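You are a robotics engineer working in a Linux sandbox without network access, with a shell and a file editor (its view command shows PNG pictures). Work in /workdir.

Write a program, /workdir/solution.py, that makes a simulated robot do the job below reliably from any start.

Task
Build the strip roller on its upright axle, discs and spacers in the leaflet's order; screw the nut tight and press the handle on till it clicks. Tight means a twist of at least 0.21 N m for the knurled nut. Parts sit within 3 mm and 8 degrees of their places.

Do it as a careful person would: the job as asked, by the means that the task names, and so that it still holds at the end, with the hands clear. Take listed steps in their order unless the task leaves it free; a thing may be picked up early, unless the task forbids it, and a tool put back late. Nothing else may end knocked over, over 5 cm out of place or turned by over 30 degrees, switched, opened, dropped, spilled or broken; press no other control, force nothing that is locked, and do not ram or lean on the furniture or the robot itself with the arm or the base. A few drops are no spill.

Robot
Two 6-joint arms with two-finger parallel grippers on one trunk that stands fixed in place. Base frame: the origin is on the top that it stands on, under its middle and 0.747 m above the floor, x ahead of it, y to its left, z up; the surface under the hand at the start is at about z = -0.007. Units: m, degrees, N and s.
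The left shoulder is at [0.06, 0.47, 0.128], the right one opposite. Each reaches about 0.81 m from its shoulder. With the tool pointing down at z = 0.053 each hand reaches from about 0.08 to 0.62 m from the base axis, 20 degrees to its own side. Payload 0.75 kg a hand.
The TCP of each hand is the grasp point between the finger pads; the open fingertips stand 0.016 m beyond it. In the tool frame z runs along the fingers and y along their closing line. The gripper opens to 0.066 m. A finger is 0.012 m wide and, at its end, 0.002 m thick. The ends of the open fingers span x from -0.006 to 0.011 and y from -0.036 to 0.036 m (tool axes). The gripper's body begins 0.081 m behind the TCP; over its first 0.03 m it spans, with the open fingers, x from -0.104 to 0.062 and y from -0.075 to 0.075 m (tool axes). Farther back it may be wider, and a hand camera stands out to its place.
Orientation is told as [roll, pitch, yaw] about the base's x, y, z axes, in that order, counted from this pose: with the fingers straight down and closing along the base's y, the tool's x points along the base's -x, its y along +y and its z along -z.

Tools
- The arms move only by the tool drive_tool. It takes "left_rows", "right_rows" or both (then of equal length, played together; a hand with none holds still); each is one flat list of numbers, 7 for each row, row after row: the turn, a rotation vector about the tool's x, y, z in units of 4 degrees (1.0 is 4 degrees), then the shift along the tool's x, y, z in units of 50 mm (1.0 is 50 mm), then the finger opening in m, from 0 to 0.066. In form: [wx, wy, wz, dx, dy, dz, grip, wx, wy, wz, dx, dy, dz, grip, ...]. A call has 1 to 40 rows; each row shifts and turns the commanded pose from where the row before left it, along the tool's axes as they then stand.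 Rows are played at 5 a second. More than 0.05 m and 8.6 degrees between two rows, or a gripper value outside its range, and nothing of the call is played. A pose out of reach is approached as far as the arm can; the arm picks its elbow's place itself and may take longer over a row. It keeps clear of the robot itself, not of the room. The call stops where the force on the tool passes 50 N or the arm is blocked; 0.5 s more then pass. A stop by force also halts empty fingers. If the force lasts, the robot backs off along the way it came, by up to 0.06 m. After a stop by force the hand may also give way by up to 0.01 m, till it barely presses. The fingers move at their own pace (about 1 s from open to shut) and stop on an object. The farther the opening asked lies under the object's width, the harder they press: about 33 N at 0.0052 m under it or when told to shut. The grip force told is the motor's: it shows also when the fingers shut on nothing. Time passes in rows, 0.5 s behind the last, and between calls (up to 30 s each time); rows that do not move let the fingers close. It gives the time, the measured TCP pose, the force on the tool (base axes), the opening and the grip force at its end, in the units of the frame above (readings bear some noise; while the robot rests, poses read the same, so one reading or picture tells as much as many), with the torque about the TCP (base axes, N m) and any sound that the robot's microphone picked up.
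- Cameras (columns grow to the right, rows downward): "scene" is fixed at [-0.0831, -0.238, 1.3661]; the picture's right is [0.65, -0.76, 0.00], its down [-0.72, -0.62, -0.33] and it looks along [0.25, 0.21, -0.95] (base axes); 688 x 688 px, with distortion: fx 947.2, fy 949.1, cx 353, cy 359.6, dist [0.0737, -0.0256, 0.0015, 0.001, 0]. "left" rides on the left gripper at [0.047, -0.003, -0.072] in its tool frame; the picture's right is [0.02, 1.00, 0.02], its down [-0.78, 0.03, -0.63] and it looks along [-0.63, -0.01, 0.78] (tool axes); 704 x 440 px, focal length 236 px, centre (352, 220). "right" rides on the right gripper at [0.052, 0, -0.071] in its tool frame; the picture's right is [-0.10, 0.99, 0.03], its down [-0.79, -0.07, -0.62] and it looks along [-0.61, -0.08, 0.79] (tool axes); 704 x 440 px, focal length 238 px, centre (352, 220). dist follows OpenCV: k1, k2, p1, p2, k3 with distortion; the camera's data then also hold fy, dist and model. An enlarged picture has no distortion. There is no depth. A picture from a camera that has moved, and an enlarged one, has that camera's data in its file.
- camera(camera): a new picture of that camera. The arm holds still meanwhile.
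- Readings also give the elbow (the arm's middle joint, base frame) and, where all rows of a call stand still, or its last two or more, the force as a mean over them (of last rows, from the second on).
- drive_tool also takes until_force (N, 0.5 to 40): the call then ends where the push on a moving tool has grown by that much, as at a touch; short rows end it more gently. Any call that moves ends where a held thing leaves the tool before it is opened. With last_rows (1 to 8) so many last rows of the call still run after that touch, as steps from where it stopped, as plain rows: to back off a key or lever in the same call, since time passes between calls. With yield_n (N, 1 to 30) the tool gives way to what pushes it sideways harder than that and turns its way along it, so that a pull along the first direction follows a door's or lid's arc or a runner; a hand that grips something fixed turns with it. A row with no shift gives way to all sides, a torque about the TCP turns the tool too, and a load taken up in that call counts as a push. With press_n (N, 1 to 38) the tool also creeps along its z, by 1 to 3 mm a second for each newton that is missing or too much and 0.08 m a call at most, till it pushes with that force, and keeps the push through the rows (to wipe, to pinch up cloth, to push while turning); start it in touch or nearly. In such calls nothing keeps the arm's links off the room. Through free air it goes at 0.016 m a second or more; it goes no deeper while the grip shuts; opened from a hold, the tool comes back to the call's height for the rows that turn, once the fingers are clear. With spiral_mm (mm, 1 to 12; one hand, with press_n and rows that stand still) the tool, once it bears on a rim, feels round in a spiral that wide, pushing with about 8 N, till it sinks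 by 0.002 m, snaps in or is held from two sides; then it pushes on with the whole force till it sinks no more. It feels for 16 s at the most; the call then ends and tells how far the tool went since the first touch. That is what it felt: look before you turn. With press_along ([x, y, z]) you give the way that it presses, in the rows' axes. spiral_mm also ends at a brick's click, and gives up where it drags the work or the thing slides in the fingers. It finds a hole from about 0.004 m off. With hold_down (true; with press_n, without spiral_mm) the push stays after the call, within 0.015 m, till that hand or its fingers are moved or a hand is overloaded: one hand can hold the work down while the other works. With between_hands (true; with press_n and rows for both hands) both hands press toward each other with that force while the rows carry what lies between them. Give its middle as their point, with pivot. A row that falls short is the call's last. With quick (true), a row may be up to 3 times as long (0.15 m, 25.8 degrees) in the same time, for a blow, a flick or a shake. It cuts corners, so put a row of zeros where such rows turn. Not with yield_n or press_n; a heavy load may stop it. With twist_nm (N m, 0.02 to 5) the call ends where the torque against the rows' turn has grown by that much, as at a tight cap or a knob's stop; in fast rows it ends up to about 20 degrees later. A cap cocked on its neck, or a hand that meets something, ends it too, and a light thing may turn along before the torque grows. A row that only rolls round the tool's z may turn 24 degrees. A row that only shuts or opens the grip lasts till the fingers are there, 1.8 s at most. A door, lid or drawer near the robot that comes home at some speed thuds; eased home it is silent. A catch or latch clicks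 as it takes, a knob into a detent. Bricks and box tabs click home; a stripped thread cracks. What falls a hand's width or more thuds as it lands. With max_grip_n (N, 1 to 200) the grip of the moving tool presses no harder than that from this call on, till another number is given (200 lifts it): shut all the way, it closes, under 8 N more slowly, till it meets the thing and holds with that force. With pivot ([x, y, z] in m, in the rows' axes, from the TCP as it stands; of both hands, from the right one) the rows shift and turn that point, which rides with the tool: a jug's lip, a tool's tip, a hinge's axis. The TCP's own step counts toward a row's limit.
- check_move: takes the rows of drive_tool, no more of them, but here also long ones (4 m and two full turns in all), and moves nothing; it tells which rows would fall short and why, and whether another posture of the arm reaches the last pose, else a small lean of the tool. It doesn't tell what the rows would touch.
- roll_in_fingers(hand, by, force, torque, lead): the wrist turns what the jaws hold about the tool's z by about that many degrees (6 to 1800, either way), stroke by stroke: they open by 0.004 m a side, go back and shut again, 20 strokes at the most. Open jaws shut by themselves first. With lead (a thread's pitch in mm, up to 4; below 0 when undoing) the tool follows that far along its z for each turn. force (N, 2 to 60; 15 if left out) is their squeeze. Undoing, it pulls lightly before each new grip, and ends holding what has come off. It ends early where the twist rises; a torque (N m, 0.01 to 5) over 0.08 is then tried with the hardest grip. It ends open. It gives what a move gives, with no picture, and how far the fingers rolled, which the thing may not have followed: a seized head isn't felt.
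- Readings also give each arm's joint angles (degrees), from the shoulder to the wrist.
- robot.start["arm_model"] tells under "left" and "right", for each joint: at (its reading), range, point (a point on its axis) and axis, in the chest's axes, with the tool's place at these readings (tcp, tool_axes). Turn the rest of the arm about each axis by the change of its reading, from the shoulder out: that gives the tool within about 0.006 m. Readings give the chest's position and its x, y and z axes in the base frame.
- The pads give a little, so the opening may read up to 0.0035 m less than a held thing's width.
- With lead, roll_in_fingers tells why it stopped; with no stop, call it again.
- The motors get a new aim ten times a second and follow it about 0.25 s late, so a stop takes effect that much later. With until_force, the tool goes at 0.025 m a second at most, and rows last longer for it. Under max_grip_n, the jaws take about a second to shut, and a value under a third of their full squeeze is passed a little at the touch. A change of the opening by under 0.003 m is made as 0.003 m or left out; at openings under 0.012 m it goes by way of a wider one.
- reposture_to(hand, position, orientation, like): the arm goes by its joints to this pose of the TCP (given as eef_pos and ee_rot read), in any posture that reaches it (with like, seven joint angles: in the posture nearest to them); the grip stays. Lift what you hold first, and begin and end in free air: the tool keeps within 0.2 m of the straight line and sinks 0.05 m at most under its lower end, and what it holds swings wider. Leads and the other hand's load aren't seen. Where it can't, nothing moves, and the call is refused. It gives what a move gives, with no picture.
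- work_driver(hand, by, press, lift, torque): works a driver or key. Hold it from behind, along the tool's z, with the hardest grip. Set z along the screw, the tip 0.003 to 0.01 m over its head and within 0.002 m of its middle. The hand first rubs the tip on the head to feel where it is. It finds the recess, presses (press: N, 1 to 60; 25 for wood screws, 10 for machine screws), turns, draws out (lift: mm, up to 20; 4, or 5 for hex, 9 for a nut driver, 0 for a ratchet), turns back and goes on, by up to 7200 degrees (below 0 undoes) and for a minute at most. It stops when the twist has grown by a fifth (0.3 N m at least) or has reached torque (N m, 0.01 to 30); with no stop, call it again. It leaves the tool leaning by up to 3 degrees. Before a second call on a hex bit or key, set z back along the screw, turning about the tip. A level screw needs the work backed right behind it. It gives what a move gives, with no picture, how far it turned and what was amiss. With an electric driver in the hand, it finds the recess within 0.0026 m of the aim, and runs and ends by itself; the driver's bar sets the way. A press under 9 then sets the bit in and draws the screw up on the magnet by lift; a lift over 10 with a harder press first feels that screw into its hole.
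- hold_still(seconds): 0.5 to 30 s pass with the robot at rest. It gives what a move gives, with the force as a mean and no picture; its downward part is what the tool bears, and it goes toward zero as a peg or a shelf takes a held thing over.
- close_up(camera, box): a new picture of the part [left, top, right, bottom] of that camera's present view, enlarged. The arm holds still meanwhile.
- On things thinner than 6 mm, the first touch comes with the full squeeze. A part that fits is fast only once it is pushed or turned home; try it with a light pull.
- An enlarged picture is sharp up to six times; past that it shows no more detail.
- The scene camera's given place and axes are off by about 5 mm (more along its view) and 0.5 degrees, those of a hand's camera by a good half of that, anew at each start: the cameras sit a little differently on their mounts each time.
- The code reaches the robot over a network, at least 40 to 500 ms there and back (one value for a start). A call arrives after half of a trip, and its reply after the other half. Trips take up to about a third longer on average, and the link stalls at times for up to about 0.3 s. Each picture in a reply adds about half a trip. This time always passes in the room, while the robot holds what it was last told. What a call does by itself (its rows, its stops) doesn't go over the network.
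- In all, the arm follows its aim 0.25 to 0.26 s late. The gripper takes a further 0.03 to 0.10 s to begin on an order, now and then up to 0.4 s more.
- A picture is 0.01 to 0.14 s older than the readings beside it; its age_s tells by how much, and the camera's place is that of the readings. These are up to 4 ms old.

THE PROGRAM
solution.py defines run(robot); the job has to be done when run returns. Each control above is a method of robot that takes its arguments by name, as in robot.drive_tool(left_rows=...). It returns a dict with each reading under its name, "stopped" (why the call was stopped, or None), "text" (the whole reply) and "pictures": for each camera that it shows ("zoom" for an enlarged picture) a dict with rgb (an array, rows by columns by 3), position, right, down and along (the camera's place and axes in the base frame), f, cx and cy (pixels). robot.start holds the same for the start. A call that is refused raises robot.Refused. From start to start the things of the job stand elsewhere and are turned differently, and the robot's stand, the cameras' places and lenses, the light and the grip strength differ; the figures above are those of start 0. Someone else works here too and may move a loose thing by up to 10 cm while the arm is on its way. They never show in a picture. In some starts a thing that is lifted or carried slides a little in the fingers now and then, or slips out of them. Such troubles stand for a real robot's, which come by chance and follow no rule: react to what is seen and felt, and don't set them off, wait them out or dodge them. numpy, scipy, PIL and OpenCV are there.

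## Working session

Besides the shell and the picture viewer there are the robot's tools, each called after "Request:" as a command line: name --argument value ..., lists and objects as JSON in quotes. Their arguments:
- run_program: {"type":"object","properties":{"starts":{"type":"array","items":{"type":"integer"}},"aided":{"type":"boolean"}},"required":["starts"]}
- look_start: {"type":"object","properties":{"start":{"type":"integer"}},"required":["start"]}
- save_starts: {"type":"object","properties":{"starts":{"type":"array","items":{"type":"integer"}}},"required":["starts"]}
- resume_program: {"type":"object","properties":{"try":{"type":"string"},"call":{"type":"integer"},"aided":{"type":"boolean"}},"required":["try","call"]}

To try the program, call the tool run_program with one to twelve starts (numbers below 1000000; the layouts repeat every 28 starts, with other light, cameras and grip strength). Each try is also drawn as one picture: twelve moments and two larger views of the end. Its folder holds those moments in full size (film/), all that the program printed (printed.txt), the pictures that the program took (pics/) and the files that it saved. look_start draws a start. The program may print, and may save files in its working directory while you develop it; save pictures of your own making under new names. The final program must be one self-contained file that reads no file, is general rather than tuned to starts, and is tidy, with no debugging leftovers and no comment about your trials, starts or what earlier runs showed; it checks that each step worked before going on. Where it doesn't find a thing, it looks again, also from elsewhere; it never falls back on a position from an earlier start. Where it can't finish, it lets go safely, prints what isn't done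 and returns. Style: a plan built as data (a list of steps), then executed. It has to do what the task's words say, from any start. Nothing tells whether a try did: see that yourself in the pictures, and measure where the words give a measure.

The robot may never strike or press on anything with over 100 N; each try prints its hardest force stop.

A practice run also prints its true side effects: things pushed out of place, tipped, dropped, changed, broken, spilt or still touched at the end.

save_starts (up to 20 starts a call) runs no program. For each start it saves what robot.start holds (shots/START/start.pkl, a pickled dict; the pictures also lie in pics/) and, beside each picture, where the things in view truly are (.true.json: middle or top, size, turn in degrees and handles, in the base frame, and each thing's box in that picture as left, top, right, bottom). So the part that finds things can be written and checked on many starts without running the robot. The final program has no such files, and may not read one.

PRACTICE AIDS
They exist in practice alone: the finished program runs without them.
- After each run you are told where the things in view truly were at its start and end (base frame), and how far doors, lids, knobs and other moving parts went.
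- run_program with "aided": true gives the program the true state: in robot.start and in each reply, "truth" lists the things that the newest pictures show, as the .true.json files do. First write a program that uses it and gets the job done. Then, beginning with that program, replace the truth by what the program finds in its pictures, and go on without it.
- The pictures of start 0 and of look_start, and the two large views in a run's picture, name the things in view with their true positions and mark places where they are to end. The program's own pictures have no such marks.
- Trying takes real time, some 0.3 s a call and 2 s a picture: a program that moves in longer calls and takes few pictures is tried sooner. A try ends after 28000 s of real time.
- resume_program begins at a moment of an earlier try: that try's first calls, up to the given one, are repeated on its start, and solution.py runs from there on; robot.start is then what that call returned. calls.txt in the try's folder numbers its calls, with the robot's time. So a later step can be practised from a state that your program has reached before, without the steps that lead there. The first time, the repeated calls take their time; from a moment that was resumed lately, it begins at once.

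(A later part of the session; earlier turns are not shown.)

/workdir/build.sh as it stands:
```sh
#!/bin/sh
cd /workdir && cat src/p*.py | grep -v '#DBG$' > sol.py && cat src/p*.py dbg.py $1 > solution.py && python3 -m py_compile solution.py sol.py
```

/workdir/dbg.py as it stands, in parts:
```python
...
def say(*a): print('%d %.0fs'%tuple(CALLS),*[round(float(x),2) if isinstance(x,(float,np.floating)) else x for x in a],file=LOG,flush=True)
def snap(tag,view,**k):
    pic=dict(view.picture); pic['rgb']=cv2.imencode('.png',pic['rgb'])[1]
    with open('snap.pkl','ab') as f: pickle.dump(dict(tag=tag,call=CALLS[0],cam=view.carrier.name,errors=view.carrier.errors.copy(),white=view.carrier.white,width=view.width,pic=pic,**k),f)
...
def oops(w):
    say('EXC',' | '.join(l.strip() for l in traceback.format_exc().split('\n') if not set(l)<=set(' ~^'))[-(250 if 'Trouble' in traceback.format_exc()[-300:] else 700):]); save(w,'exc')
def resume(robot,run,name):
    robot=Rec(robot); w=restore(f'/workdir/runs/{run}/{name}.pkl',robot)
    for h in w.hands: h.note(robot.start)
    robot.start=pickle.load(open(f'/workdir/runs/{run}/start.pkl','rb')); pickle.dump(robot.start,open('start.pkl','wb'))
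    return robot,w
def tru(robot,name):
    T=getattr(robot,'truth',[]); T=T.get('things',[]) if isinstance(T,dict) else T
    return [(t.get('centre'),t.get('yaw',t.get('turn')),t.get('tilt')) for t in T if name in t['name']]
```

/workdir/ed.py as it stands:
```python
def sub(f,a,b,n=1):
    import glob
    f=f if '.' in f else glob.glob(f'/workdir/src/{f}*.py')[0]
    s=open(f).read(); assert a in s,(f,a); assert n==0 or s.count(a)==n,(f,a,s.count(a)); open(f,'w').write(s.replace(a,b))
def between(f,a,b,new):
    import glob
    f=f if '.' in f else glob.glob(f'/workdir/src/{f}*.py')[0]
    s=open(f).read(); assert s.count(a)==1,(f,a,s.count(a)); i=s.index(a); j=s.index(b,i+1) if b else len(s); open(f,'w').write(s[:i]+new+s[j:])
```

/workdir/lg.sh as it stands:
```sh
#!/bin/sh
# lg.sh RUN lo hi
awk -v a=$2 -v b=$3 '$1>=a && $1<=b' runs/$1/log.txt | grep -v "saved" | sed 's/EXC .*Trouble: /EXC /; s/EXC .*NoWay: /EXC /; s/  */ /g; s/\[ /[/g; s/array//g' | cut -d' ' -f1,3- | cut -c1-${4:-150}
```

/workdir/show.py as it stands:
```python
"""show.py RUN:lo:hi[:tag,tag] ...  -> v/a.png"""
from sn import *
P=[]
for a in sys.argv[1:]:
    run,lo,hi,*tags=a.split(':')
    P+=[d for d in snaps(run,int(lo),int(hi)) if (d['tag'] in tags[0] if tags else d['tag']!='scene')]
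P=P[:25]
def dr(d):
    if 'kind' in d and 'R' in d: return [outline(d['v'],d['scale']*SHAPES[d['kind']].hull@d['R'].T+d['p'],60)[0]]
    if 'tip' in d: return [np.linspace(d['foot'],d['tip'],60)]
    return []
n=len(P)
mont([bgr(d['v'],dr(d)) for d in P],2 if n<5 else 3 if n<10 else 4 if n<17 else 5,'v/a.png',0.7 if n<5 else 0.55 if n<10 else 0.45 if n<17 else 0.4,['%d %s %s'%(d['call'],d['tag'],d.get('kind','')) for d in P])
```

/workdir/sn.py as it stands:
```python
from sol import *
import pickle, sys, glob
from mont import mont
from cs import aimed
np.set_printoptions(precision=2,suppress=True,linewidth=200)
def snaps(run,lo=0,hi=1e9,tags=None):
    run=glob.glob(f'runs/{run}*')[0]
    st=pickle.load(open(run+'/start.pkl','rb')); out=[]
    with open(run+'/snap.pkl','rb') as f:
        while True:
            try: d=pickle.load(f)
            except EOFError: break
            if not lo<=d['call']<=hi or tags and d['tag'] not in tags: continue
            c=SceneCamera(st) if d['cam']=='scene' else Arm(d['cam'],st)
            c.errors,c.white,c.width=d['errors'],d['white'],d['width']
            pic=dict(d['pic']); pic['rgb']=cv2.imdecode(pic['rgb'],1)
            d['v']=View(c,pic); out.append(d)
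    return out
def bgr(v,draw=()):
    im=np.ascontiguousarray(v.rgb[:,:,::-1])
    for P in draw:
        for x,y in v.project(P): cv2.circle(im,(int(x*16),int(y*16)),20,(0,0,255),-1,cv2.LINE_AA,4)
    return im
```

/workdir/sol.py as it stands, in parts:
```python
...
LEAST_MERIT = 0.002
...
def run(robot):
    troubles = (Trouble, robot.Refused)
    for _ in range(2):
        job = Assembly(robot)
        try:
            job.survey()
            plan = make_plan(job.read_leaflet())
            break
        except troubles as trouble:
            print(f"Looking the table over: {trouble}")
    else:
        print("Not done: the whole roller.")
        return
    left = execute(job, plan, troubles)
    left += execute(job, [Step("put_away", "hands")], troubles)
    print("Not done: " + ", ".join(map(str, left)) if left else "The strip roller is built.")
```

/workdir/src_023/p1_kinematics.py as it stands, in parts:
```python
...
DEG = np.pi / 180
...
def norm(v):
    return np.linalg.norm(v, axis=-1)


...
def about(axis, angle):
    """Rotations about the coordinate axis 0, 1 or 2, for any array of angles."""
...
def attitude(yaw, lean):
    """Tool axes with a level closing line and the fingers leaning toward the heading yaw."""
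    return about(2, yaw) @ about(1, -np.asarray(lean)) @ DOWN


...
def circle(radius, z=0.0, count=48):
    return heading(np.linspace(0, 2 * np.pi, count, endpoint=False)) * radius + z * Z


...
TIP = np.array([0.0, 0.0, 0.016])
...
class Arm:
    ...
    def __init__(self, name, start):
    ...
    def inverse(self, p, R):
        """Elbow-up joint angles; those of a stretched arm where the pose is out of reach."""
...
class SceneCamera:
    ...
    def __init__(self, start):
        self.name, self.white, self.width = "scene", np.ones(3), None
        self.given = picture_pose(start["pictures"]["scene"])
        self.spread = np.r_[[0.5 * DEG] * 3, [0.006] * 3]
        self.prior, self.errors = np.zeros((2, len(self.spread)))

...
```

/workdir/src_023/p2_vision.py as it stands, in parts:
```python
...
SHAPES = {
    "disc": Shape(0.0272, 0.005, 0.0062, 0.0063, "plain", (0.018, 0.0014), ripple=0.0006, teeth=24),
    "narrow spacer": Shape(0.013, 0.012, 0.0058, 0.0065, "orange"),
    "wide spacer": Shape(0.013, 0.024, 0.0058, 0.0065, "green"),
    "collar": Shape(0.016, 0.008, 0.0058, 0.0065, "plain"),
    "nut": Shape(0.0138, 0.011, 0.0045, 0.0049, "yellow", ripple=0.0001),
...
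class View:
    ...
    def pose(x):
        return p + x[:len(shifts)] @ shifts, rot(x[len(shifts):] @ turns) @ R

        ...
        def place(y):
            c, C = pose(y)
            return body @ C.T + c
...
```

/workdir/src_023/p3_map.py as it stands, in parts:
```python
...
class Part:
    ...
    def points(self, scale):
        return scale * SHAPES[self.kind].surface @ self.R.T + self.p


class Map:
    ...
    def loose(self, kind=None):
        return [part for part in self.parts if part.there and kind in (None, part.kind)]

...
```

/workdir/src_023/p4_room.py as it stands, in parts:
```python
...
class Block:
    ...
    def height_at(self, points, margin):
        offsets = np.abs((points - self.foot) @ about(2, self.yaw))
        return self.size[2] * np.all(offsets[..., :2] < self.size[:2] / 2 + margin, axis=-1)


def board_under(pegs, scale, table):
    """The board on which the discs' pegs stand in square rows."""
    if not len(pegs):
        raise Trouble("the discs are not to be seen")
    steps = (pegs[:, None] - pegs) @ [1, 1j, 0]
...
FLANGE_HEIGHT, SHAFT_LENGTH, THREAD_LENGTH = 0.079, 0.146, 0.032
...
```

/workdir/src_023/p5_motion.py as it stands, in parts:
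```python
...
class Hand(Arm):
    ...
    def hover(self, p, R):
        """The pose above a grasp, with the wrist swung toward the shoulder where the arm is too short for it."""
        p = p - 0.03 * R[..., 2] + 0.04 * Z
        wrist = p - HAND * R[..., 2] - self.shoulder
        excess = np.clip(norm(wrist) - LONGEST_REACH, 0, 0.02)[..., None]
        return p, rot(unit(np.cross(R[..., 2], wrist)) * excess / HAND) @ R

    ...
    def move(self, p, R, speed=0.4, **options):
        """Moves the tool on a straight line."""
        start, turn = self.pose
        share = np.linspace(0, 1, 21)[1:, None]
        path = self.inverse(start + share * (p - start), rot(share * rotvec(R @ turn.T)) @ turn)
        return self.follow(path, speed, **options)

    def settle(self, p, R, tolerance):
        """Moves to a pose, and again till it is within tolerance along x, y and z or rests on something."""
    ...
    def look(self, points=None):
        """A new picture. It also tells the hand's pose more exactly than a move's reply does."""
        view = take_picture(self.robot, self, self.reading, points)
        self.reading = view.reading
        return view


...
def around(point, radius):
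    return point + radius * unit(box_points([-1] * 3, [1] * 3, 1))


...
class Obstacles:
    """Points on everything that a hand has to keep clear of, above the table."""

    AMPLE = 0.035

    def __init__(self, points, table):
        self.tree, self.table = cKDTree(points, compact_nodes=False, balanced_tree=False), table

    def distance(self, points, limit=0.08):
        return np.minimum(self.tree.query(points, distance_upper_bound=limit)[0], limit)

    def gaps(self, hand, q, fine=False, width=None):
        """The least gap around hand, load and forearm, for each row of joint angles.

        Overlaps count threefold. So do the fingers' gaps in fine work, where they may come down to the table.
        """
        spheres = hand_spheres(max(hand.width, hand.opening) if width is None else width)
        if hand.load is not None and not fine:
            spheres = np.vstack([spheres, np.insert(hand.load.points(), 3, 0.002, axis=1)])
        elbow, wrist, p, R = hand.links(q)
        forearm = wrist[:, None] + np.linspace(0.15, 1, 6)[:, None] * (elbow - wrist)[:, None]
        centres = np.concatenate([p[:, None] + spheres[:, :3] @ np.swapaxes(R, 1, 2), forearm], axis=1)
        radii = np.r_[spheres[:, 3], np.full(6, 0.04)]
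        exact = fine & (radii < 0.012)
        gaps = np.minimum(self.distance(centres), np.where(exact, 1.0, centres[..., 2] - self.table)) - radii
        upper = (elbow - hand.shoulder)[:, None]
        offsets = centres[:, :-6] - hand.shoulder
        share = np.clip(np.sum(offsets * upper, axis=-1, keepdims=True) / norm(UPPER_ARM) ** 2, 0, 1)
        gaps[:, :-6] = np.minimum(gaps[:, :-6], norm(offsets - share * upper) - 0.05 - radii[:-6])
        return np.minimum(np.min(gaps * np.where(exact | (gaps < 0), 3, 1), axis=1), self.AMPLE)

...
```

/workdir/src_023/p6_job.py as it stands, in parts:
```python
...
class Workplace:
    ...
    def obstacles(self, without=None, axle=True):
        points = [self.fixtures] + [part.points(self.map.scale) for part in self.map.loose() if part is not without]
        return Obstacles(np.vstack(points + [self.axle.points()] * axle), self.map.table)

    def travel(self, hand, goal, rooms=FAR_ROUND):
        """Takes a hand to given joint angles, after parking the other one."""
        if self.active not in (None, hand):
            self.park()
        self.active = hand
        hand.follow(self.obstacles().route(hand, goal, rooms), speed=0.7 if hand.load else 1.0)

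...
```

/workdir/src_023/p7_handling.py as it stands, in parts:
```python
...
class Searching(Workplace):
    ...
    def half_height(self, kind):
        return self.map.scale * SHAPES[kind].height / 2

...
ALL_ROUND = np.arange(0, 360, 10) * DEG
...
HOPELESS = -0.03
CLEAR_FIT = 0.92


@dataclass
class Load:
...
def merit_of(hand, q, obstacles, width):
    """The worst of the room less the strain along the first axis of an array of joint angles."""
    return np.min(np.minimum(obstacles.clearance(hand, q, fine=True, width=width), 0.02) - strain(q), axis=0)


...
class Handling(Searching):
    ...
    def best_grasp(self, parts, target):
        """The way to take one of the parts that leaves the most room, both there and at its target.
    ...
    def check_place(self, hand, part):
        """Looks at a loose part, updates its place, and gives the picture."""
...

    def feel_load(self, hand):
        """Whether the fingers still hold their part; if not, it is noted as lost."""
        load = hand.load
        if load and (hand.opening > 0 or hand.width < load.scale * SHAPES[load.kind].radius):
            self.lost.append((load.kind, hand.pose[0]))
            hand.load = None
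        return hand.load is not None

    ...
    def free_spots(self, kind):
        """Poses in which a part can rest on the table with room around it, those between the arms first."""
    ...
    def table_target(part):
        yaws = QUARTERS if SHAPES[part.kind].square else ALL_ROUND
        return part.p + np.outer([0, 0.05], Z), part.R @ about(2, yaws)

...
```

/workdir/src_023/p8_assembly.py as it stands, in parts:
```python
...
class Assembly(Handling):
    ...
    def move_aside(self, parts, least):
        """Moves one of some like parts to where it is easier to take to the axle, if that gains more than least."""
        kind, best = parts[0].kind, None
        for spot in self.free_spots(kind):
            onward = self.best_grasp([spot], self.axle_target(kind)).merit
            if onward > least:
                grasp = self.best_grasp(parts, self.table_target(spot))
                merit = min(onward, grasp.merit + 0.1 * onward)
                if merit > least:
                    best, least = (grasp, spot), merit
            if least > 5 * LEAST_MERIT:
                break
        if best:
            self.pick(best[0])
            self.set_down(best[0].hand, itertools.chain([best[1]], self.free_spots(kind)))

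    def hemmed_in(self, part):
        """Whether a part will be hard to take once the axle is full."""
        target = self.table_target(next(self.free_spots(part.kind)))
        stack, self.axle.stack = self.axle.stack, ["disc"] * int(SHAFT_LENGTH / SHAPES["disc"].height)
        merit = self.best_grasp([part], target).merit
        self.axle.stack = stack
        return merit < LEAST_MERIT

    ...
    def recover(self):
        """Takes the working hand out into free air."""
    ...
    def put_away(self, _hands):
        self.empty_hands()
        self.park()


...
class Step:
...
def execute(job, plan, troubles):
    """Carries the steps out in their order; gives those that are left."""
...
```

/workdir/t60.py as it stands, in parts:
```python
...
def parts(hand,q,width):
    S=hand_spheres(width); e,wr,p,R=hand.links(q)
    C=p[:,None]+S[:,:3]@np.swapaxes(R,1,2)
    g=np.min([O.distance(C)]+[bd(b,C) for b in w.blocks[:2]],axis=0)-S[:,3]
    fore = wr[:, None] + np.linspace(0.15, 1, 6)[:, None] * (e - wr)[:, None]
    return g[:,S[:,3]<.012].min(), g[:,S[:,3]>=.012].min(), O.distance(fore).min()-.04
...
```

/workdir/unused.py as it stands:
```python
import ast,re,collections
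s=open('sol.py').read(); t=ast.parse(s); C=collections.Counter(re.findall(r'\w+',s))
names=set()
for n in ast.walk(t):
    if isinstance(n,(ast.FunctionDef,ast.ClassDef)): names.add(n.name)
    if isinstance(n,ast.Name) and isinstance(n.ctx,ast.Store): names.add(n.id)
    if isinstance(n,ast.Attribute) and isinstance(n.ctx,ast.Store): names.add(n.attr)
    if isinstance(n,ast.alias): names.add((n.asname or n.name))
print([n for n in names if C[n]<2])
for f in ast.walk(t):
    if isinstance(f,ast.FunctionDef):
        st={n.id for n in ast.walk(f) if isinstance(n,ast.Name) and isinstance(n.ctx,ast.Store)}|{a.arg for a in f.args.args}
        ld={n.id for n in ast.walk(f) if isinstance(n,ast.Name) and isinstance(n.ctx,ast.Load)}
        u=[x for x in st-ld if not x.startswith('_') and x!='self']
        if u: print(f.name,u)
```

```bash
cd /workdir && python3 - <<'E'
from ed import *
sub('p4','''        return self.size[2] * np.all(offsets[..., :2] < self.size[:2] / 2 + margin, axis=-1)
''','''        return self.size[2] * np.all(offsets[..., :2] < self.size[:2] / 2 + margin, axis=-1)

    def distance(self, points):
        """How far points are from it; inside it, less than nothing by their way out to the side."""
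        beyond = np.abs((points - self.foot) @ about(2, self.yaw)) - self.size * [0.5, 0.5, 1]
        return np.where(beyond.max(axis=-1) > 0, norm(np.maximum(beyond, 0)), beyond[..., :2].max(axis=-1))
''')
sub('p5','''    """Points on everything that a hand has to keep clear of, above the table."""
''','''    """Points on everything that a hand has to keep clear of above the table, and the solid blocks among it."""
''')
sub('p5','''    def __init__(self, points, table):
        self.tree, self.table = cKDTree(points, compact_nodes=False, balanced_tree=False), table
''','''    def __init__(self, points, table, blocks=()):
        self.tree, self.table, self.blocks = cKDTree(points, compact_nodes=False, balanced_tree=False), table, blocks
''')
sub('p5','''        gaps = np.minimum(self.distance(centres), np.where(exact, 1.0, centres[..., 2] - self.table)) - radii
''','''        distances = [self.distance(centres), np.where(exact, 1.0, centres[..., 2] - self.table)]
        gaps = np.min(distances + [block.distance(centres) for block in self.blocks if fine], axis=0) - radii
''')
sub('p6','''[self.axle.points()] * axle), self.map.table)''','''[self.axle.points()] * axle), self.map.table, self.blocks[:2])''')
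sub('p7','''    def feel_load(self, hand):''','''    def draw_clear(self, part):
        """Hooks a standing ring by its bore with a corner of the shut fingers, and draws it to a freer place."""
        obstacles, R, choices = self.obstacles(without=part), attitude(ALL_ROUND, HOOK_LEAN), [(0.0, None, None, 0)]
        hooks = (self.half_height(part.kind) - HOOK_DEPTH) * Z - R @ FINGER_CORNER
        for hand, shift in itertools.product(self.hands, circle(0.03, count=16)):
            room = obstacles.distance(np.linspace(part.p, part.p + shift, 7))
            if room.min() > min(room[0] - 0.001, SHAPES[part.kind].radius + 0.004):
                p = np.array([part.p, part.p + shift])[:, None] + hooks
                q = np.vstack([hand.inverse(p, R), hand.inverse(*hand.hover(p, R))])
                merits = merit_of(hand, q, obstacles, 0.0)
                choices.append((min(merits.max(), (room[-1] - room[0]) / 3), hand, shift, merits.argmax()))
        _, hand, shift, k = max(choices, key=lambda choice: choice[0])
        if hand is None:
            return
        say('draw', part.kind, part.p * 1e3, hand.name, ALL_ROUND[k] / DEG, shift * 1e3, _ * 1e3)  #DBG
        hand.opening, hook, R = 0.0, hooks[k], R[k]
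        self.travel(hand, hand.inverse(*hand.hover(part.p + hook, R)))
        self.check_place(hand, part)
        hand.move(part.p + hook + 0.012 * Z, R)
        hand.settle(part.p + hook + 0.008 * Z, R, [0.001, 0.001, 0.002])
        hand.move(part.p + hook, R, speed=0.1, touching=True)
        say('  hooked', (hand.pose[0] - part.p - hook) * 1e3, hand.force); snap('hook', hand.look(around(part.p, 0.03)))  #DBG
        part.p = part.p + shift
        hand.move(part.p + hook, R, speed=0.1, touching=True)
        say('  drawn', (hand.pose[0] - part.p - hook) * 1e3, hand.force); snap('hook', hand.look(around(part.p, 0.03)))  #DBG
        hand.move(hand.pose[0] + 0.02 * Z, R, speed=0.15)
        hand.move(*hand.hover(part.p + hook, R))
        self.check_place(hand, part)

    def feel_load(self, hand):''')
sub('p7','''CLEAR_FIT = 0.92
''','''CLEAR_FIT = 0.92
FINGER_CORNER = TIP + 0.009 * X
HOOK_LEAN, HOOK_DEPTH = 40 * DEG, 0.005
''')
sub('p8','''        kind, best = parts[0].kind, None
        for spot''','''        kind, best = parts[0].kind, None
        rings = [part for part in parts if part.upright and not part.on_peg and not SHAPES[kind].square]
        if rings and self.room_to_take(parts) < 0:
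            self.draw_clear(rings[0])
        for spot''')
sub('p8','''    def hemmed_in(self, part):
        """Whether a part will be hard to take once the axle is full."""
        target = self.table_target(next(self.free_spots(part.kind)))
        stack, self.axle.stack = self.axle.stack, ["disc"] * int(SHAFT_LENGTH / SHAPES["disc"].height)
        merit = self.best_grasp([part], target).merit
''','''    def room_to_take(self, parts):
        return self.best_grasp(parts, self.table_target(next(self.free_spots(parts[0].kind)))).merit

    def hemmed_in(self, part):
        """Whether a part will be hard to take once the axle is full."""
        stack, self.axle.stack = self.axle.stack, ["disc"] * int(SHAFT_LENGTH / SHAPES["disc"].height)
        merit = self.room_to_take([part])
''')
E
cat > xh.py <<'E'

def run(robot):
    robot,w=resume(robot,'023_start92','s0'); w.views=[]
    T=(Trouble,robot.Refused)
    execute(w,[Step('make_room_around','axle')],T)
    for part in w.map.loose():
        if not part.on_peg and part.upright:
            try: w.draw_clear(part); say('   truth',part.p*1e3,tru(robot,part.kind))
            except T: oops(w); w.recover()
    w.put_away(0)
E
./build.sh xh.py
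```

```text
(no output)
```

Request:
resume_program --try "023_start92" --call 159 --aided true

```text
start 92: the program crashed; ended at 403 s after 0 calls; force stops 0; side effects: none; picture: runs/024_start92/film.png
truly, at the start (base frame, m): end collar middle [0.286, -0.043, -0.001], turned 124.0 degrees; fluted disc middle [0.267, 0.12, 0.016], turned -103.0 degrees; wide spacer middle [0.129, -0.194, 0.007], turned 64.0 degrees; fluted disc middle [0.261, 0.196, 0.016], turned -89.0 degrees; narrow spacer middle [0.37, -0.133, 0.001], turned -25.0 degrees; fluted disc middle [0.258, 0.273, 0.016], turned -99.0 degrees; narrow spacer middle [0.483, -0.157, 0.001], turned 177.0 degrees; fluted disc middle [0.347, 0.123, 0.016], turned 107.0 degrees; wide spacer middle [0.438, -0.138, 0.007], turned -115.0 degrees; fluted disc middle [0.343, 0.2, 0.016], turned 105.0 degrees; narrow spacer middle [0.317, -0.084, 0.001], turned -45.0 degrees; fluted disc middle [0.338, 0.279, 0.016], turned 100.0 degrees; narrow spacer middle [0.219, 0.05, 0.001], turned 108.0 degrees; fluted disc middle [0.428, 0.131, 0.016], turned 110.0 degrees; end collar middle [0.442, -0.024, -0.001], turned -7.0 degrees; knurled nut middle [0.451, 0.032, 0.0], turned -117.0 degrees
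truly, at the end (base frame, m): end collar middle [0.286, -0.043, -0.001], turned 124.0 degrees; fluted disc middle [0.267, 0.12, 0.016], turned -103.0 degrees; wide spacer middle [0.129, -0.194, 0.007], turned 64.0 degrees; fluted disc middle [0.261, 0.196, 0.016], turned -89.0 degrees; narrow spacer middle [0.37, -0.133, 0.001], turned -25.0 degrees; fluted disc middle [0.258, 0.273, 0.016], turned -99.0 degrees; narrow spacer middle [0.483, -0.157, 0.001], turned 177.0 degrees; fluted disc middle [0.347, 0.123, 0.016], turned 107.0 degrees; wide spacer middle [0.438, -0.138, 0.007], turned -115.0 degrees; fluted disc middle [0.343, 0.2, 0.016], turned 105.0 degrees; narrow spacer middle [0.317, -0.084, 0.001], turned -45.0 degrees; fluted disc middle [0.338, 0.279, 0.016], turned 100.0 degrees; narrow spacer middle [0.219, 0.05, 0.001], turned 108.0 degrees; fluted disc middle [0.428, 0.131, 0.016], turned 110.0 degrees; end collar middle [0.442, -0.024, -0.001], turned -7.0 degrees; knurled nut middle [0.451, 0.032, 0.0], turned -117.0 degrees
Traceback (most recent call last):
  File "solution.py", line 2455, in run
    execute(w,[Step('make_room_around','axle')],T)
    ~~~~~~~^^^^^^^^^^^^^^^^^^^^^^^^^^^^^^^^^^^^^^^
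  File "solution.py", line 2376, in execute
    getattr(job, step.action)(step.kind)
    ~~~~~~~~~~~~~~~~~~~~~~~~~^^^^^^^^^^^
  File "solution.py", line 2068, in make_room_around
    self.move_aside([part], HOPELESS)
    ~~~~~~~~~~~~~~~^^^^^^^^^^^^^^^^^^
  File "solution.py", line 2038, in move_aside
    self.draw_clear(rings[0])
    ~~~~~~~~~~~~~~~^^^^^^^^^^
  File "solution.py", line 1867, in draw_clear
    q = np.vstack([hand.inverse(p, R), hand.inverse(*hand.hover(p, R))])
                                                     ~~~~~~~~~~^^^^^^
  File "solution.py", line 1154, in hover
    return p, rot(unit(np.cross(R[..., 2], wrist)) * excess / HAND) @ R
              ~~~^^^^^^^^^^^^^^^^^^^^^^^^^^^^^^^^^^^^^^^^^^^^^^^^^^
  File "solution.py", line 36, in rot
    return Rotation.from_rotvec(vector).as_matrix()
           ~~~~~~~~~~~~~~~~~~~~^^^^^^^^
  File "scipy/spatial/transform/_rotation.pyx", line 1280, in scipy.spatial.transform._rotation.Rotation.from_rotvec
ValueError: Expected `rot_vec` to have shape (3,) or (N, 3), got (2, 36, 3)
```

```bash
cd /workdir && python3 - <<'E'
from ed import *
sub('p7','''                p = np.array([part.p, part.p + shift])[:, None] + hooks
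                q = np.vstack([hand.inverse(p, R), hand.inverse(*hand.hover(p, R))])
                merits = merit_of(hand, q, obstacles, 0.0)
''','''                poses = [pose for p in (part.p, part.p + shift) for pose in ((p + hooks, R), hand.hover(p + hooks, R))]
                merits = merit_of(hand, np.array([hand.inverse(*pose) for pose in poses]), obstacles, 0.0)
''')
E
./build.sh xh.py
```

```text
(no output)
```

Request:
resume_program --try "023_start92" --call 159 --aided true

```text
start 92: the program ran to its end; ended at 694 s after 136 calls; force stops 0; side effects: none; picture: runs/025_start92/film.png
truly, at the start (base frame, m): end collar middle [0.286, -0.043, -0.001], turned 124.0 degrees; fluted disc middle [0.267, 0.12, 0.016], turned -103.0 degrees; wide spacer middle [0.129, -0.194, 0.007], turned 64.0 degrees; fluted disc middle [0.261, 0.196, 0.016], turned -89.0 degrees; narrow spacer middle [0.37, -0.133, 0.001], turned -25.0 degrees; fluted disc middle [0.258, 0.273, 0.016], turned -99.0 degrees; narrow spacer middle [0.483, -0.157, 0.001], turned 177.0 degrees; fluted disc middle [0.347, 0.123, 0.016], turned 107.0 degrees; wide spacer middle [0.438, -0.138, 0.007], turned -115.0 degrees; fluted disc middle [0.343, 0.2, 0.016], turned 105.0 degrees; narrow spacer middle [0.317, -0.084, 0.001], turned -45.0 degrees; fluted disc middle [0.338, 0.279, 0.016], turned 100.0 degrees; narrow spacer middle [0.219, 0.05, 0.001], turned 108.0 degrees; fluted disc middle [0.428, 0.131, 0.016], turned 110.0 degrees; end collar middle [0.442, -0.024, -0.001], turned -7.0 degrees; knurled nut middle [0.451, 0.032, 0.0], turned -117.0 degrees
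truly, at the end (base frame, m): end collar middle [0.259, -0.043, -0.001], turned 123.0 degrees; fluted disc middle [0.267, 0.12, 0.016], turned -103.0 degrees; fluted disc middle [0.261, 0.196, 0.016], turned -89.0 degrees; narrow spacer middle [0.359, -0.157, 0.001], turned -26.0 degrees; fluted disc middle [0.258, 0.273, 0.016], turned -99.0 degrees; narrow spacer middle [0.483, -0.183, 0.001], turned 176.0 degrees; fluted disc middle [0.347, 0.123, 0.016], turned 107.0 degrees; wide spacer middle [0.425, -0.164, 0.007], turned -116.0 degrees; fluted disc middle [0.343, 0.2, 0.016], turned 105.0 degrees; narrow spacer middle [0.297, -0.105, 0.001], turned -46.0 degrees; fluted disc middle [0.338, 0.279, 0.016], turned 100.0 degrees; narrow spacer middle [0.228, 0.025, 0.001], turned 109.0 degrees; fluted disc middle [0.428, 0.131, 0.016], turned 110.0 degrees; end collar middle [0.139, -0.038, -0.001], turned -16.0 degrees; knurled nut middle [0.463, 0.006, 0.0], turned -117.0 degrees; roller handle middle [0.505, 0.067, 0.007], turned 83.0 degrees
```

```bash
cd /workdir && ./lg.sh 025_start92 0 200 110 | grep -v truth; OMP_NUM_THREADS=1 python3 show.py 025_start92:0:90:hook
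```

```text
0 draw collar [444. -22.7 -1.6] right 120.0 [21.2 -21.2 0. ] 6.82
2 place [-0.2 0.4 -0.3] 0.93
5 hooked [0.5 1.1 1.4] [2. 0.4 4.2]
7 drawn [0.2 2.2 2.1] [-14.6 -8.9 2.5]
11 place [-2. 4. 0.1] 0.93
11 pick collar [463. -39.5 -1.8] right 130.0 30.0 51 8.99
13 place [0.1 -0. -0.5] 0.9
20 place [0. -0.4 0.9] 0.93
20 at [-0.7 0.6 0.2] [15.5 14.6 -0.4]
24 load [-1.5 -0.1 0.7] [0.1 0.2 -0.2] 0.91 31.0
24 set down collar [160. -14.3 -1.6] 19.05
26 load [-0. 0. 0.1] [-0.1 -0.1 0. ] 0.94 31.0
38 draw wide spacer [439.5 -137. 6.6] right 130.0 [-11.5 -27.7 0. ] 2.87
40 place [-0.4 0.1 0.4] 1.0
43 hooked [-0.2 0.3 0. ] [4.2 2. 3.1]
45 drawn [-0.2 1.1 0.6] [6.1 3.1 -0.3]
49 place [-1.4 1.8 -0. ] 0.99
49 draw narrow spacer [220.9 50.5 0.4] left 190.0 [11.5 -27.7 0. ] 6.27
52 place [-0.5 -0.1 -0.3] 0.99
55 hooked [-1.6 -0.3 1. ] [1.4 -0.9 4.3]
57 drawn [-1.5 -1.3 2. ] [-7.9 12.2 0.8]
61 place [-2.5 2.4 -0. ] 0.98
61 draw narrow spacer [318.2 -82.4 0.4] left 330.0 [-21.2 -21.2 0. ] 6.87
63 place [0.2 -0.2 -0.2] 0.93
66 hooked [-0. -0.2 0.3] [-3.2 6. 4.7]
68 drawn [1. -1.3 0.8] [-3.1 13.3 2.6]
72 place [1.6 -0.5 -0.1] 0.96
72 draw narrow spacer [372. -131.3 0.4] right 90.0 [-11.5 -27.7 0. ] 8.51
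75 place [-0.2 0.5 -0.3] 0.98
78 hooked [0.1 -0.1 1.3] [-0.1 0.4 4.2]
80 drawn [-0.3 1.6 3. ] [6.6 5.5 -1.3]
84 place [0.7 3.5 0.1] 0.97
84 draw collar [288. -42.5 -1.6] left 0.0 [-30. 0. 0.] 3.58
87 place [0.1 0. -0.3] 0.93
92 hooked [-0.9 -0.5 0.4] [-0.6 5.7 4.7]
94 drawn [1.5 -0.3 0.2] [3.8 -12.1 -0.9]
98 place [2.2 -0.2 -0. ] 0.92
98 draw narrow spacer [485.2 -155.4 0.4] right 80.0 [-0. -30. 0.] 1.23
101 place [-0.1 0.6 -0.1] 0.98
104 hooked [1.6 1.3 2.1] [3.7 -0.5 4.9]
106 drawn [0.2 3.3 0.8] [8.3 5.1 -1.4]
110 place [-0.3 4.2 0.3] 0.98
110 draw nut [452.2 33.1 -0.1] left 260.0 [11.5 -27.7 0. ] 2.75
113 place [0.2 -0.2 0.1] 0.91
117 hooked [0.8 -1.2 1.9] [-1.6 3.7 5.9]
119 drawn [1.8 0.7 2.5] [-11.4 10.5 4.4]
123 place [0.6 1.9 -0. ] 0.94
123 draw collar [160. -14.3 -1.6] left 190.0 [-21.2 -21.2 0. ] 4.54
125 place [1.1 -0.2 -0.1] 0.92
129 hooked [-1.5 0.8 -0. ] [-3.5 9.2 3.4]
131 drawn [0.3 -2.3 0.4] [-1. 5.1 3.7]
135 place [0.2 -1.6 -0.2] 0.86
```

View /workdir/v/a.png

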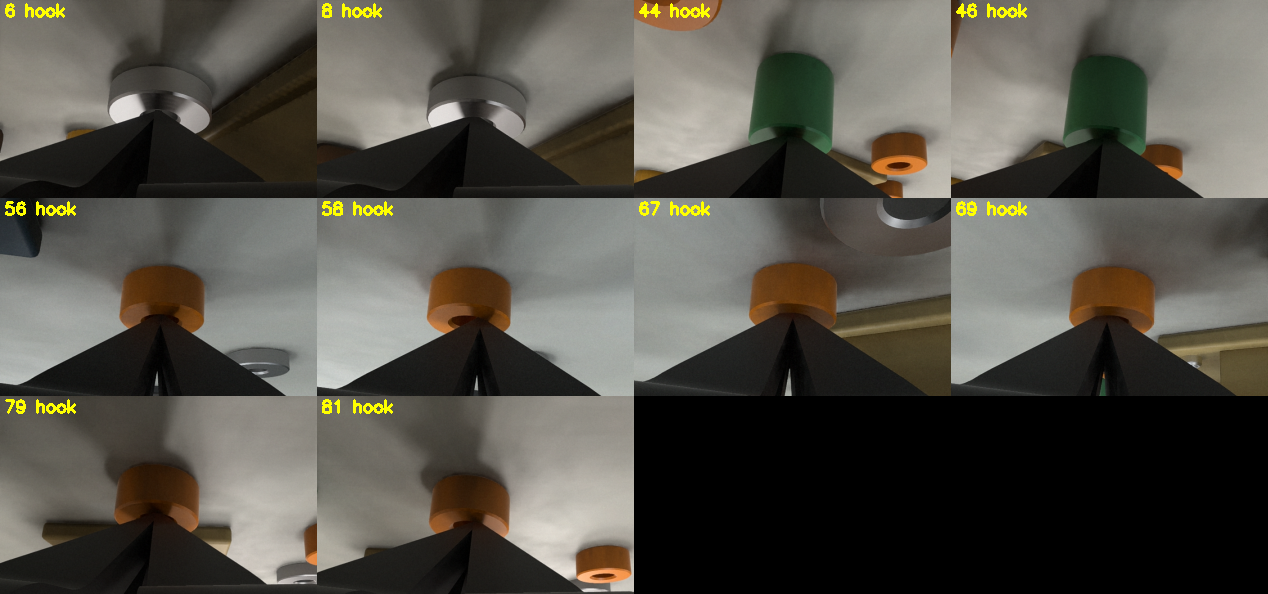

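```bash
cd /workdir && python3 - <<'E'
from ed import *
sub('p8','self.room_to_take(parts) < 0:','self.room_to_take(parts) < 2 * LEAST_MERIT:')
sub('p7',"; snap('hook', hand.look(around(part.p, 0.03)))","",2)
sub('p8','''    troubles = (Trouble, robot.Refused)
''','''    troubles = (Trouble, robot.Refused, ValueError, IndexError)  # the last two: a fit with nothing to go by
''')
E
./build.sh && cp sol.py solution.py && cp -r src src_026 && python3 unused.py; awk 'length>120' solution.py | wc -l; grep -n "DBG\|say(\|snap(\|save(\|oops\|pickle\|open(\|truth\|moved(" solution.py; grep -n "#" solution.py | grep -v "# ------" | cut -c1-170; sed -n 1,30p solution.py
```

```text
['__str__']
0
129:        # The errors: joint offsets, shift and tilt of the base, turn and shift of the camera on its mount.
213:# Nominal sizes; the whole kit is larger or smaller by one factor, which is measured.
222:    mouth: float  # the bore's radius where it meets a face
224:    bevel: tuple = (0.0005, 0.0005)  # the width and depth of the outer edges' bevel
225:    ripple: float = 0.0  # how far the outline strays from a smooth one
269:# A wedge that holds one finger, in tool axes, with y counted from the finger's inner face.
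453:    # On a log scale a blurred edge seems shifted to its dark side, so it is placed on a linear one.
607:    uneven -= 0.2 * norm(middle[1:])  # blur bleeds a strong colour into what is around it
640:# The straight pieces of a fingertip's outline, as (x, z) on the plane of its inner face.
911:ON_THE_LEVEL = np.diag([0.01, 0.01, 0.001]), [0.3 * Z]  # how a part that rests on something can shift and turn
1046:        self.gap = 0.0  # how far the topmost part stands above its seat
1103:SAG = np.radians([0, 1.5, 2.1, 1.8, 2.1, 0])  # how far each joint hangs, per metre of lever
1104:FRICTION = np.radians([0.3, 0.54, 0.42, 0.18, 0.12, 0.28])  # how far each joint trails its aim
1105:LONGEST_REACH = 0.59  # from shoulder to wrist, with the elbow still bent
1106:BORNE = 14  # an upward force, beyond any friction, that tells of the hand resting on something
1107:STIFFNESS = np.array([200, 195, 210, 85, 85, 20])  # of each joint, in N m per radian
1116:        self.lead = np.zeros(6)  # how far the aim is ahead of each joint, sag aside
1170:                # A stop at a touch keeps the aim on its line; any other makes the measured pose the aim.
1376:FAR_ROUND, CLOSE_BY = (0.03, 0.02, 0.01), (0.01,)  # the room that a hand tries to keep on its way
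1560:LEDGES = (0.0, 0.01, 0.022, STAND_BLOCK[2])  # the heights of what a part may have come to rest on
1622:            # Each picture is judged by itself, as the cameras' places never quite agree.
1689:PLAYS = (0.018, 0.010)  # how much wider than a part the fingers open, as a rule and where room is short
1953:SLACK = {"nut": 0.025, "handle": 0.018}  # how far over their seats these may stand before they are fastened
1963:    # Fetching a part
2047:    # Putting it on the axle
2180:    # Fastening
2250:                if twists[-1] > MOST_TWIST or np.sum(twists > SNUG_TWIST) > 6:  # by then the pads are slipping
2291:    # Getting out of trouble
2353:    troubles = (Trouble, robot.Refused, ValueError, IndexError)  # the last two: a fit with nothing to go by
"""Builds the strip roller on its upright axle.

The arms' readings are off by millimetres and degrees, so the program first maps the table and
calibrates both arms against that map with their own cameras. It then reads the leaflet, writes
the job down as a list of steps, and carries them out, checking each one before the next.
"""
import contextlib
import itertools
import re
from dataclasses import dataclass, field
from functools import cached_property, lru_cache

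import cv2
import numpy as np
from scipy import ndimage
from scipy.sparse.csgraph import dijkstra
from scipy.spatial import ConvexHull, cKDTree
from scipy.spatial.transform import Rotation

# ----------------------------------------------------------------------------- geometry

X, Y, Z = np.eye(3)
DOWN = FLIP = np.diag([-1.0, 1.0, -1.0])
DEG = np.pi / 180


class Trouble(Exception):
    """Something did not go as planned."""
```

Request:
run_program --starts '[96,97,98,99,100,101,102,103,104,105,120,122]'

```text
start 96: the simulator could not run this start; take another

start 97: the simulator could not run this start; take another

start 98: the simulator could not run this start; take another

start 99: the simulator could not run this start; take another

start 100: the simulator could not run this start; take another

start 101: the simulator could not run this start; take another

start 102: the simulator could not run this start; take another

start 103: the simulator could not run this start; take another

start 104: the simulator could not run this start; take another

start 105: the simulator could not run this start; take another

start 120: the simulator could not run this start; take another

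start 122: the simulator could not run this start; take another
```

```bash
cd /workdir; df -h . /tmp | cat; free -m; du -sh runs; ls -d runs/02[5-9]* ; ls -la runs/026_start96 2>/dev/null; python3 -c "import runpy; print(runpy.run_path('solution.py')['run'])"
```

```text
Filesystem      Size  Used Avail Use% Mounted on
/dev/vda        252G   12G   70G  15% /
/dev/vda        252G   12G   70G  15% /
               total        used        free      shared  buff/cache   available
Mem:            3987         365        3481          13         381        3621
Swap:              0           0           0
11G	runs
runs/025_start92
<function run at 0x7fe7182ff380>
```

Request:
run_program --starts '[148,106]'

```text
start 148: the program ran to its end; ended at 1333 s after 669 calls; force stops 2, the hardest at 50 N; side effects: none; picture: runs/027_start148/film.png
truly, at the start (base frame, m): end collar middle [0.286, -0.043, -0.001], turned 124.0 degrees; fluted disc middle [0.267, 0.12, 0.016], turned -103.0 degrees; wide spacer middle [0.129, -0.194, 0.007], turned 64.0 degrees; fluted disc middle [0.261, 0.196, 0.016], turned -89.0 degrees; narrow spacer middle [0.37, -0.133, 0.001], turned -25.0 degrees; fluted disc middle [0.258, 0.273, 0.016], turned -99.0 degrees; narrow spacer middle [0.483, -0.157, 0.001], turned 177.0 degrees; fluted disc middle [0.347, 0.123, 0.016], turned 107.0 degrees; wide spacer middle [0.438, -0.138, 0.007], turned -115.0 degrees; fluted disc middle [0.343, 0.2, 0.016], turned 105.0 degrees; narrow spacer middle [0.317, -0.084, 0.001], turned -45.0 degrees; fluted disc middle [0.338, 0.279, 0.016], turned 100.0 degrees; narrow spacer middle [0.219, 0.05, 0.001], turned 108.0 degrees; fluted disc middle [0.428, 0.131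, 0.016], turned 110.0 degrees; end collar middle [0.442, -0.024, -0.001], turned -7.0 degrees; knurled nut middle [0.451, 0.032, 0.0], turned -117.0 degrees
truly, at the end (base frame, m): fluted disc middle [0.382, -0.043, 0.133], turned -144.0 degrees; wide spacer middle [0.382, -0.043, 0.165], turned -73.0 degrees; fluted disc middle [0.381, -0.043, 0.15], turned -108.0 degrees; fluted disc middle [0.382, -0.044, 0.214], turned -7.0 degrees; fluted disc middle [0.382, -0.043, 0.086], turned 110.0 degrees; wide spacer middle [0.382, -0.043, 0.101], turned 159.0 degrees; fluted disc middle [0.381, -0.043, 0.197], turned -143.0 degrees; fluted disc middle [0.381, -0.043, 0.18], turned -160.0 degrees; fluted disc middle [0.382, -0.043, 0.115], turned -177.0 degrees; end collar middle [0.442, -0.024, -0.001], turned -7.0 degrees; knurled nut middle [0.451, 0.032, 0.0], turned -117.0 degrees; roller handle middle [0.505, 0.067, 0.007], turned 83.0 degrees; press barrel middle [0.49, -0.545, 0.056], turned -129.0 degrees; press lid middle [0.369, -0.452, 0.004], turned -34.0 degrees; star die middle [0.246, -0.488, 0.0], turned -32.0 degrees; ribbon die middle [0.291, -0.387, 0.0], turned -148.0 degrees
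slide on collar: the collar is no longer where it was
slide on collar: the fingers did not get around the collar
slide on collar: the right hand did not get where it was sent
slide on collar: the right hand was stopped: stopped in row 4 (right hand): the force on the tool passed its limit at 50 N (the readings are from after the stop); the commanded pose is now the measured one
slide on collar: the fingers did not get around the collar
slide on collar: the fingers did not get around the collar
slide on collar: the right hand was stopped: stopped in row 5 (right hand): the force on the tool passed its limit at 50 N (the readings are from after the stop); the commanded pose is now the measured one
slide on collar: no hand can take a collar to the axle
Not done: slide on collar, slide on nut, screw down nut, tighten nut, slide on handle, press home handle

start 106: the program ran to its end; ended at 1655 s after 886 calls; force stops 0; side effects: none; picture: runs/027_start106/film.png
truly, at the start (base frame, m): end collar middle [0.287, 0.007, -0.003], turned -145.0 degrees; fluted disc middle [0.237, 0.08, 0.015], turned -95.0 degrees; wide spacer middle [0.416, 0.01, 0.006], turned -131.0 degrees; fluted disc middle [0.236, 0.162, 0.015], turned -92.0 degrees; narrow spacer middle [0.157, -0.082, 0.0], turned 94.0 degrees; fluted disc middle [0.236, 0.24, 0.015], turned -76.0 degrees; narrow spacer middle [0.435, -0.183, 0.0], turned 164.0 degrees; fluted disc middle [0.319, 0.078, 0.015], turned -91.0 degrees; wide spacer middle [0.267, -0.348, 0.006], turned -109.0 degrees; fluted disc middle [0.32, 0.159, 0.015], turned 62.0 degrees; narrow spacer middle [0.305, -0.17, 0.0], turned 73.0 degrees; fluted disc middle [0.32, 0.241, 0.015], turned -76.0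 degrees; narrow spacer middle [0.22, -0.187, 0.0], turned 62.0 degrees; fluted disc middle [0.405, 0.079, 0.015], turned 99.0 degrees; end collar middle [0.43, -0.054, -0.003], turned -97.0 degrees; knurled nut middle [0.168, -0.015, -0.001], turned -13.0 degrees
truly, at the end (base frame, m): end collar middle [0.349, -0.047, 0.231], turned -110.0 degrees; fluted disc middle [0.349, -0.047, 0.138], turned -148.0 degrees; wide spacer middle [0.349, -0.047, 0.172], turned 29.0 degrees; fluted disc middle [0.348, -0.047, 0.188], turned -114.0 degrees; narrow spacer middle [0.348, -0.047, 0.215], turned -19.0 degrees; fluted disc middle [0.348, -0.047, 0.224], turned 155.0 degrees; narrow spacer middle [0.349, -0.047, 0.147], turned 109.0 degrees; fluted disc middle [0.349, -0.047, 0.089], turned -63.0 degrees; wide spacer middle [0.349, -0.047, 0.104], turned 15.0 degrees; fluted disc middle [0.349, -0.047, 0.157], turned 27.0 degrees; narrow spacer middle [0.349, -0.047, 0.129], turned -21.0 degrees; fluted disc middle [0.348, -0.047, 0.206], turned 21.0 degrees; narrow spacer middle [0.348, -0.047, 0.197], turned 159.0 degrees; fluted disc middle [0.349, -0.047, 0.12], turned 140.0 degrees; knurled nut middle [0.349, -0.047, 0.242], turned 148.0 degrees; roller handle middle [0.349, -0.047, 0.283], turned -179.0 degrees
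slide on collar: the collar did not go over the axle's tip
slide on wide spacer: the fingers did not get around the wide spacer
slide on wide spacer: the fingers did not get around the wide spacer
The strip roller is built.
```

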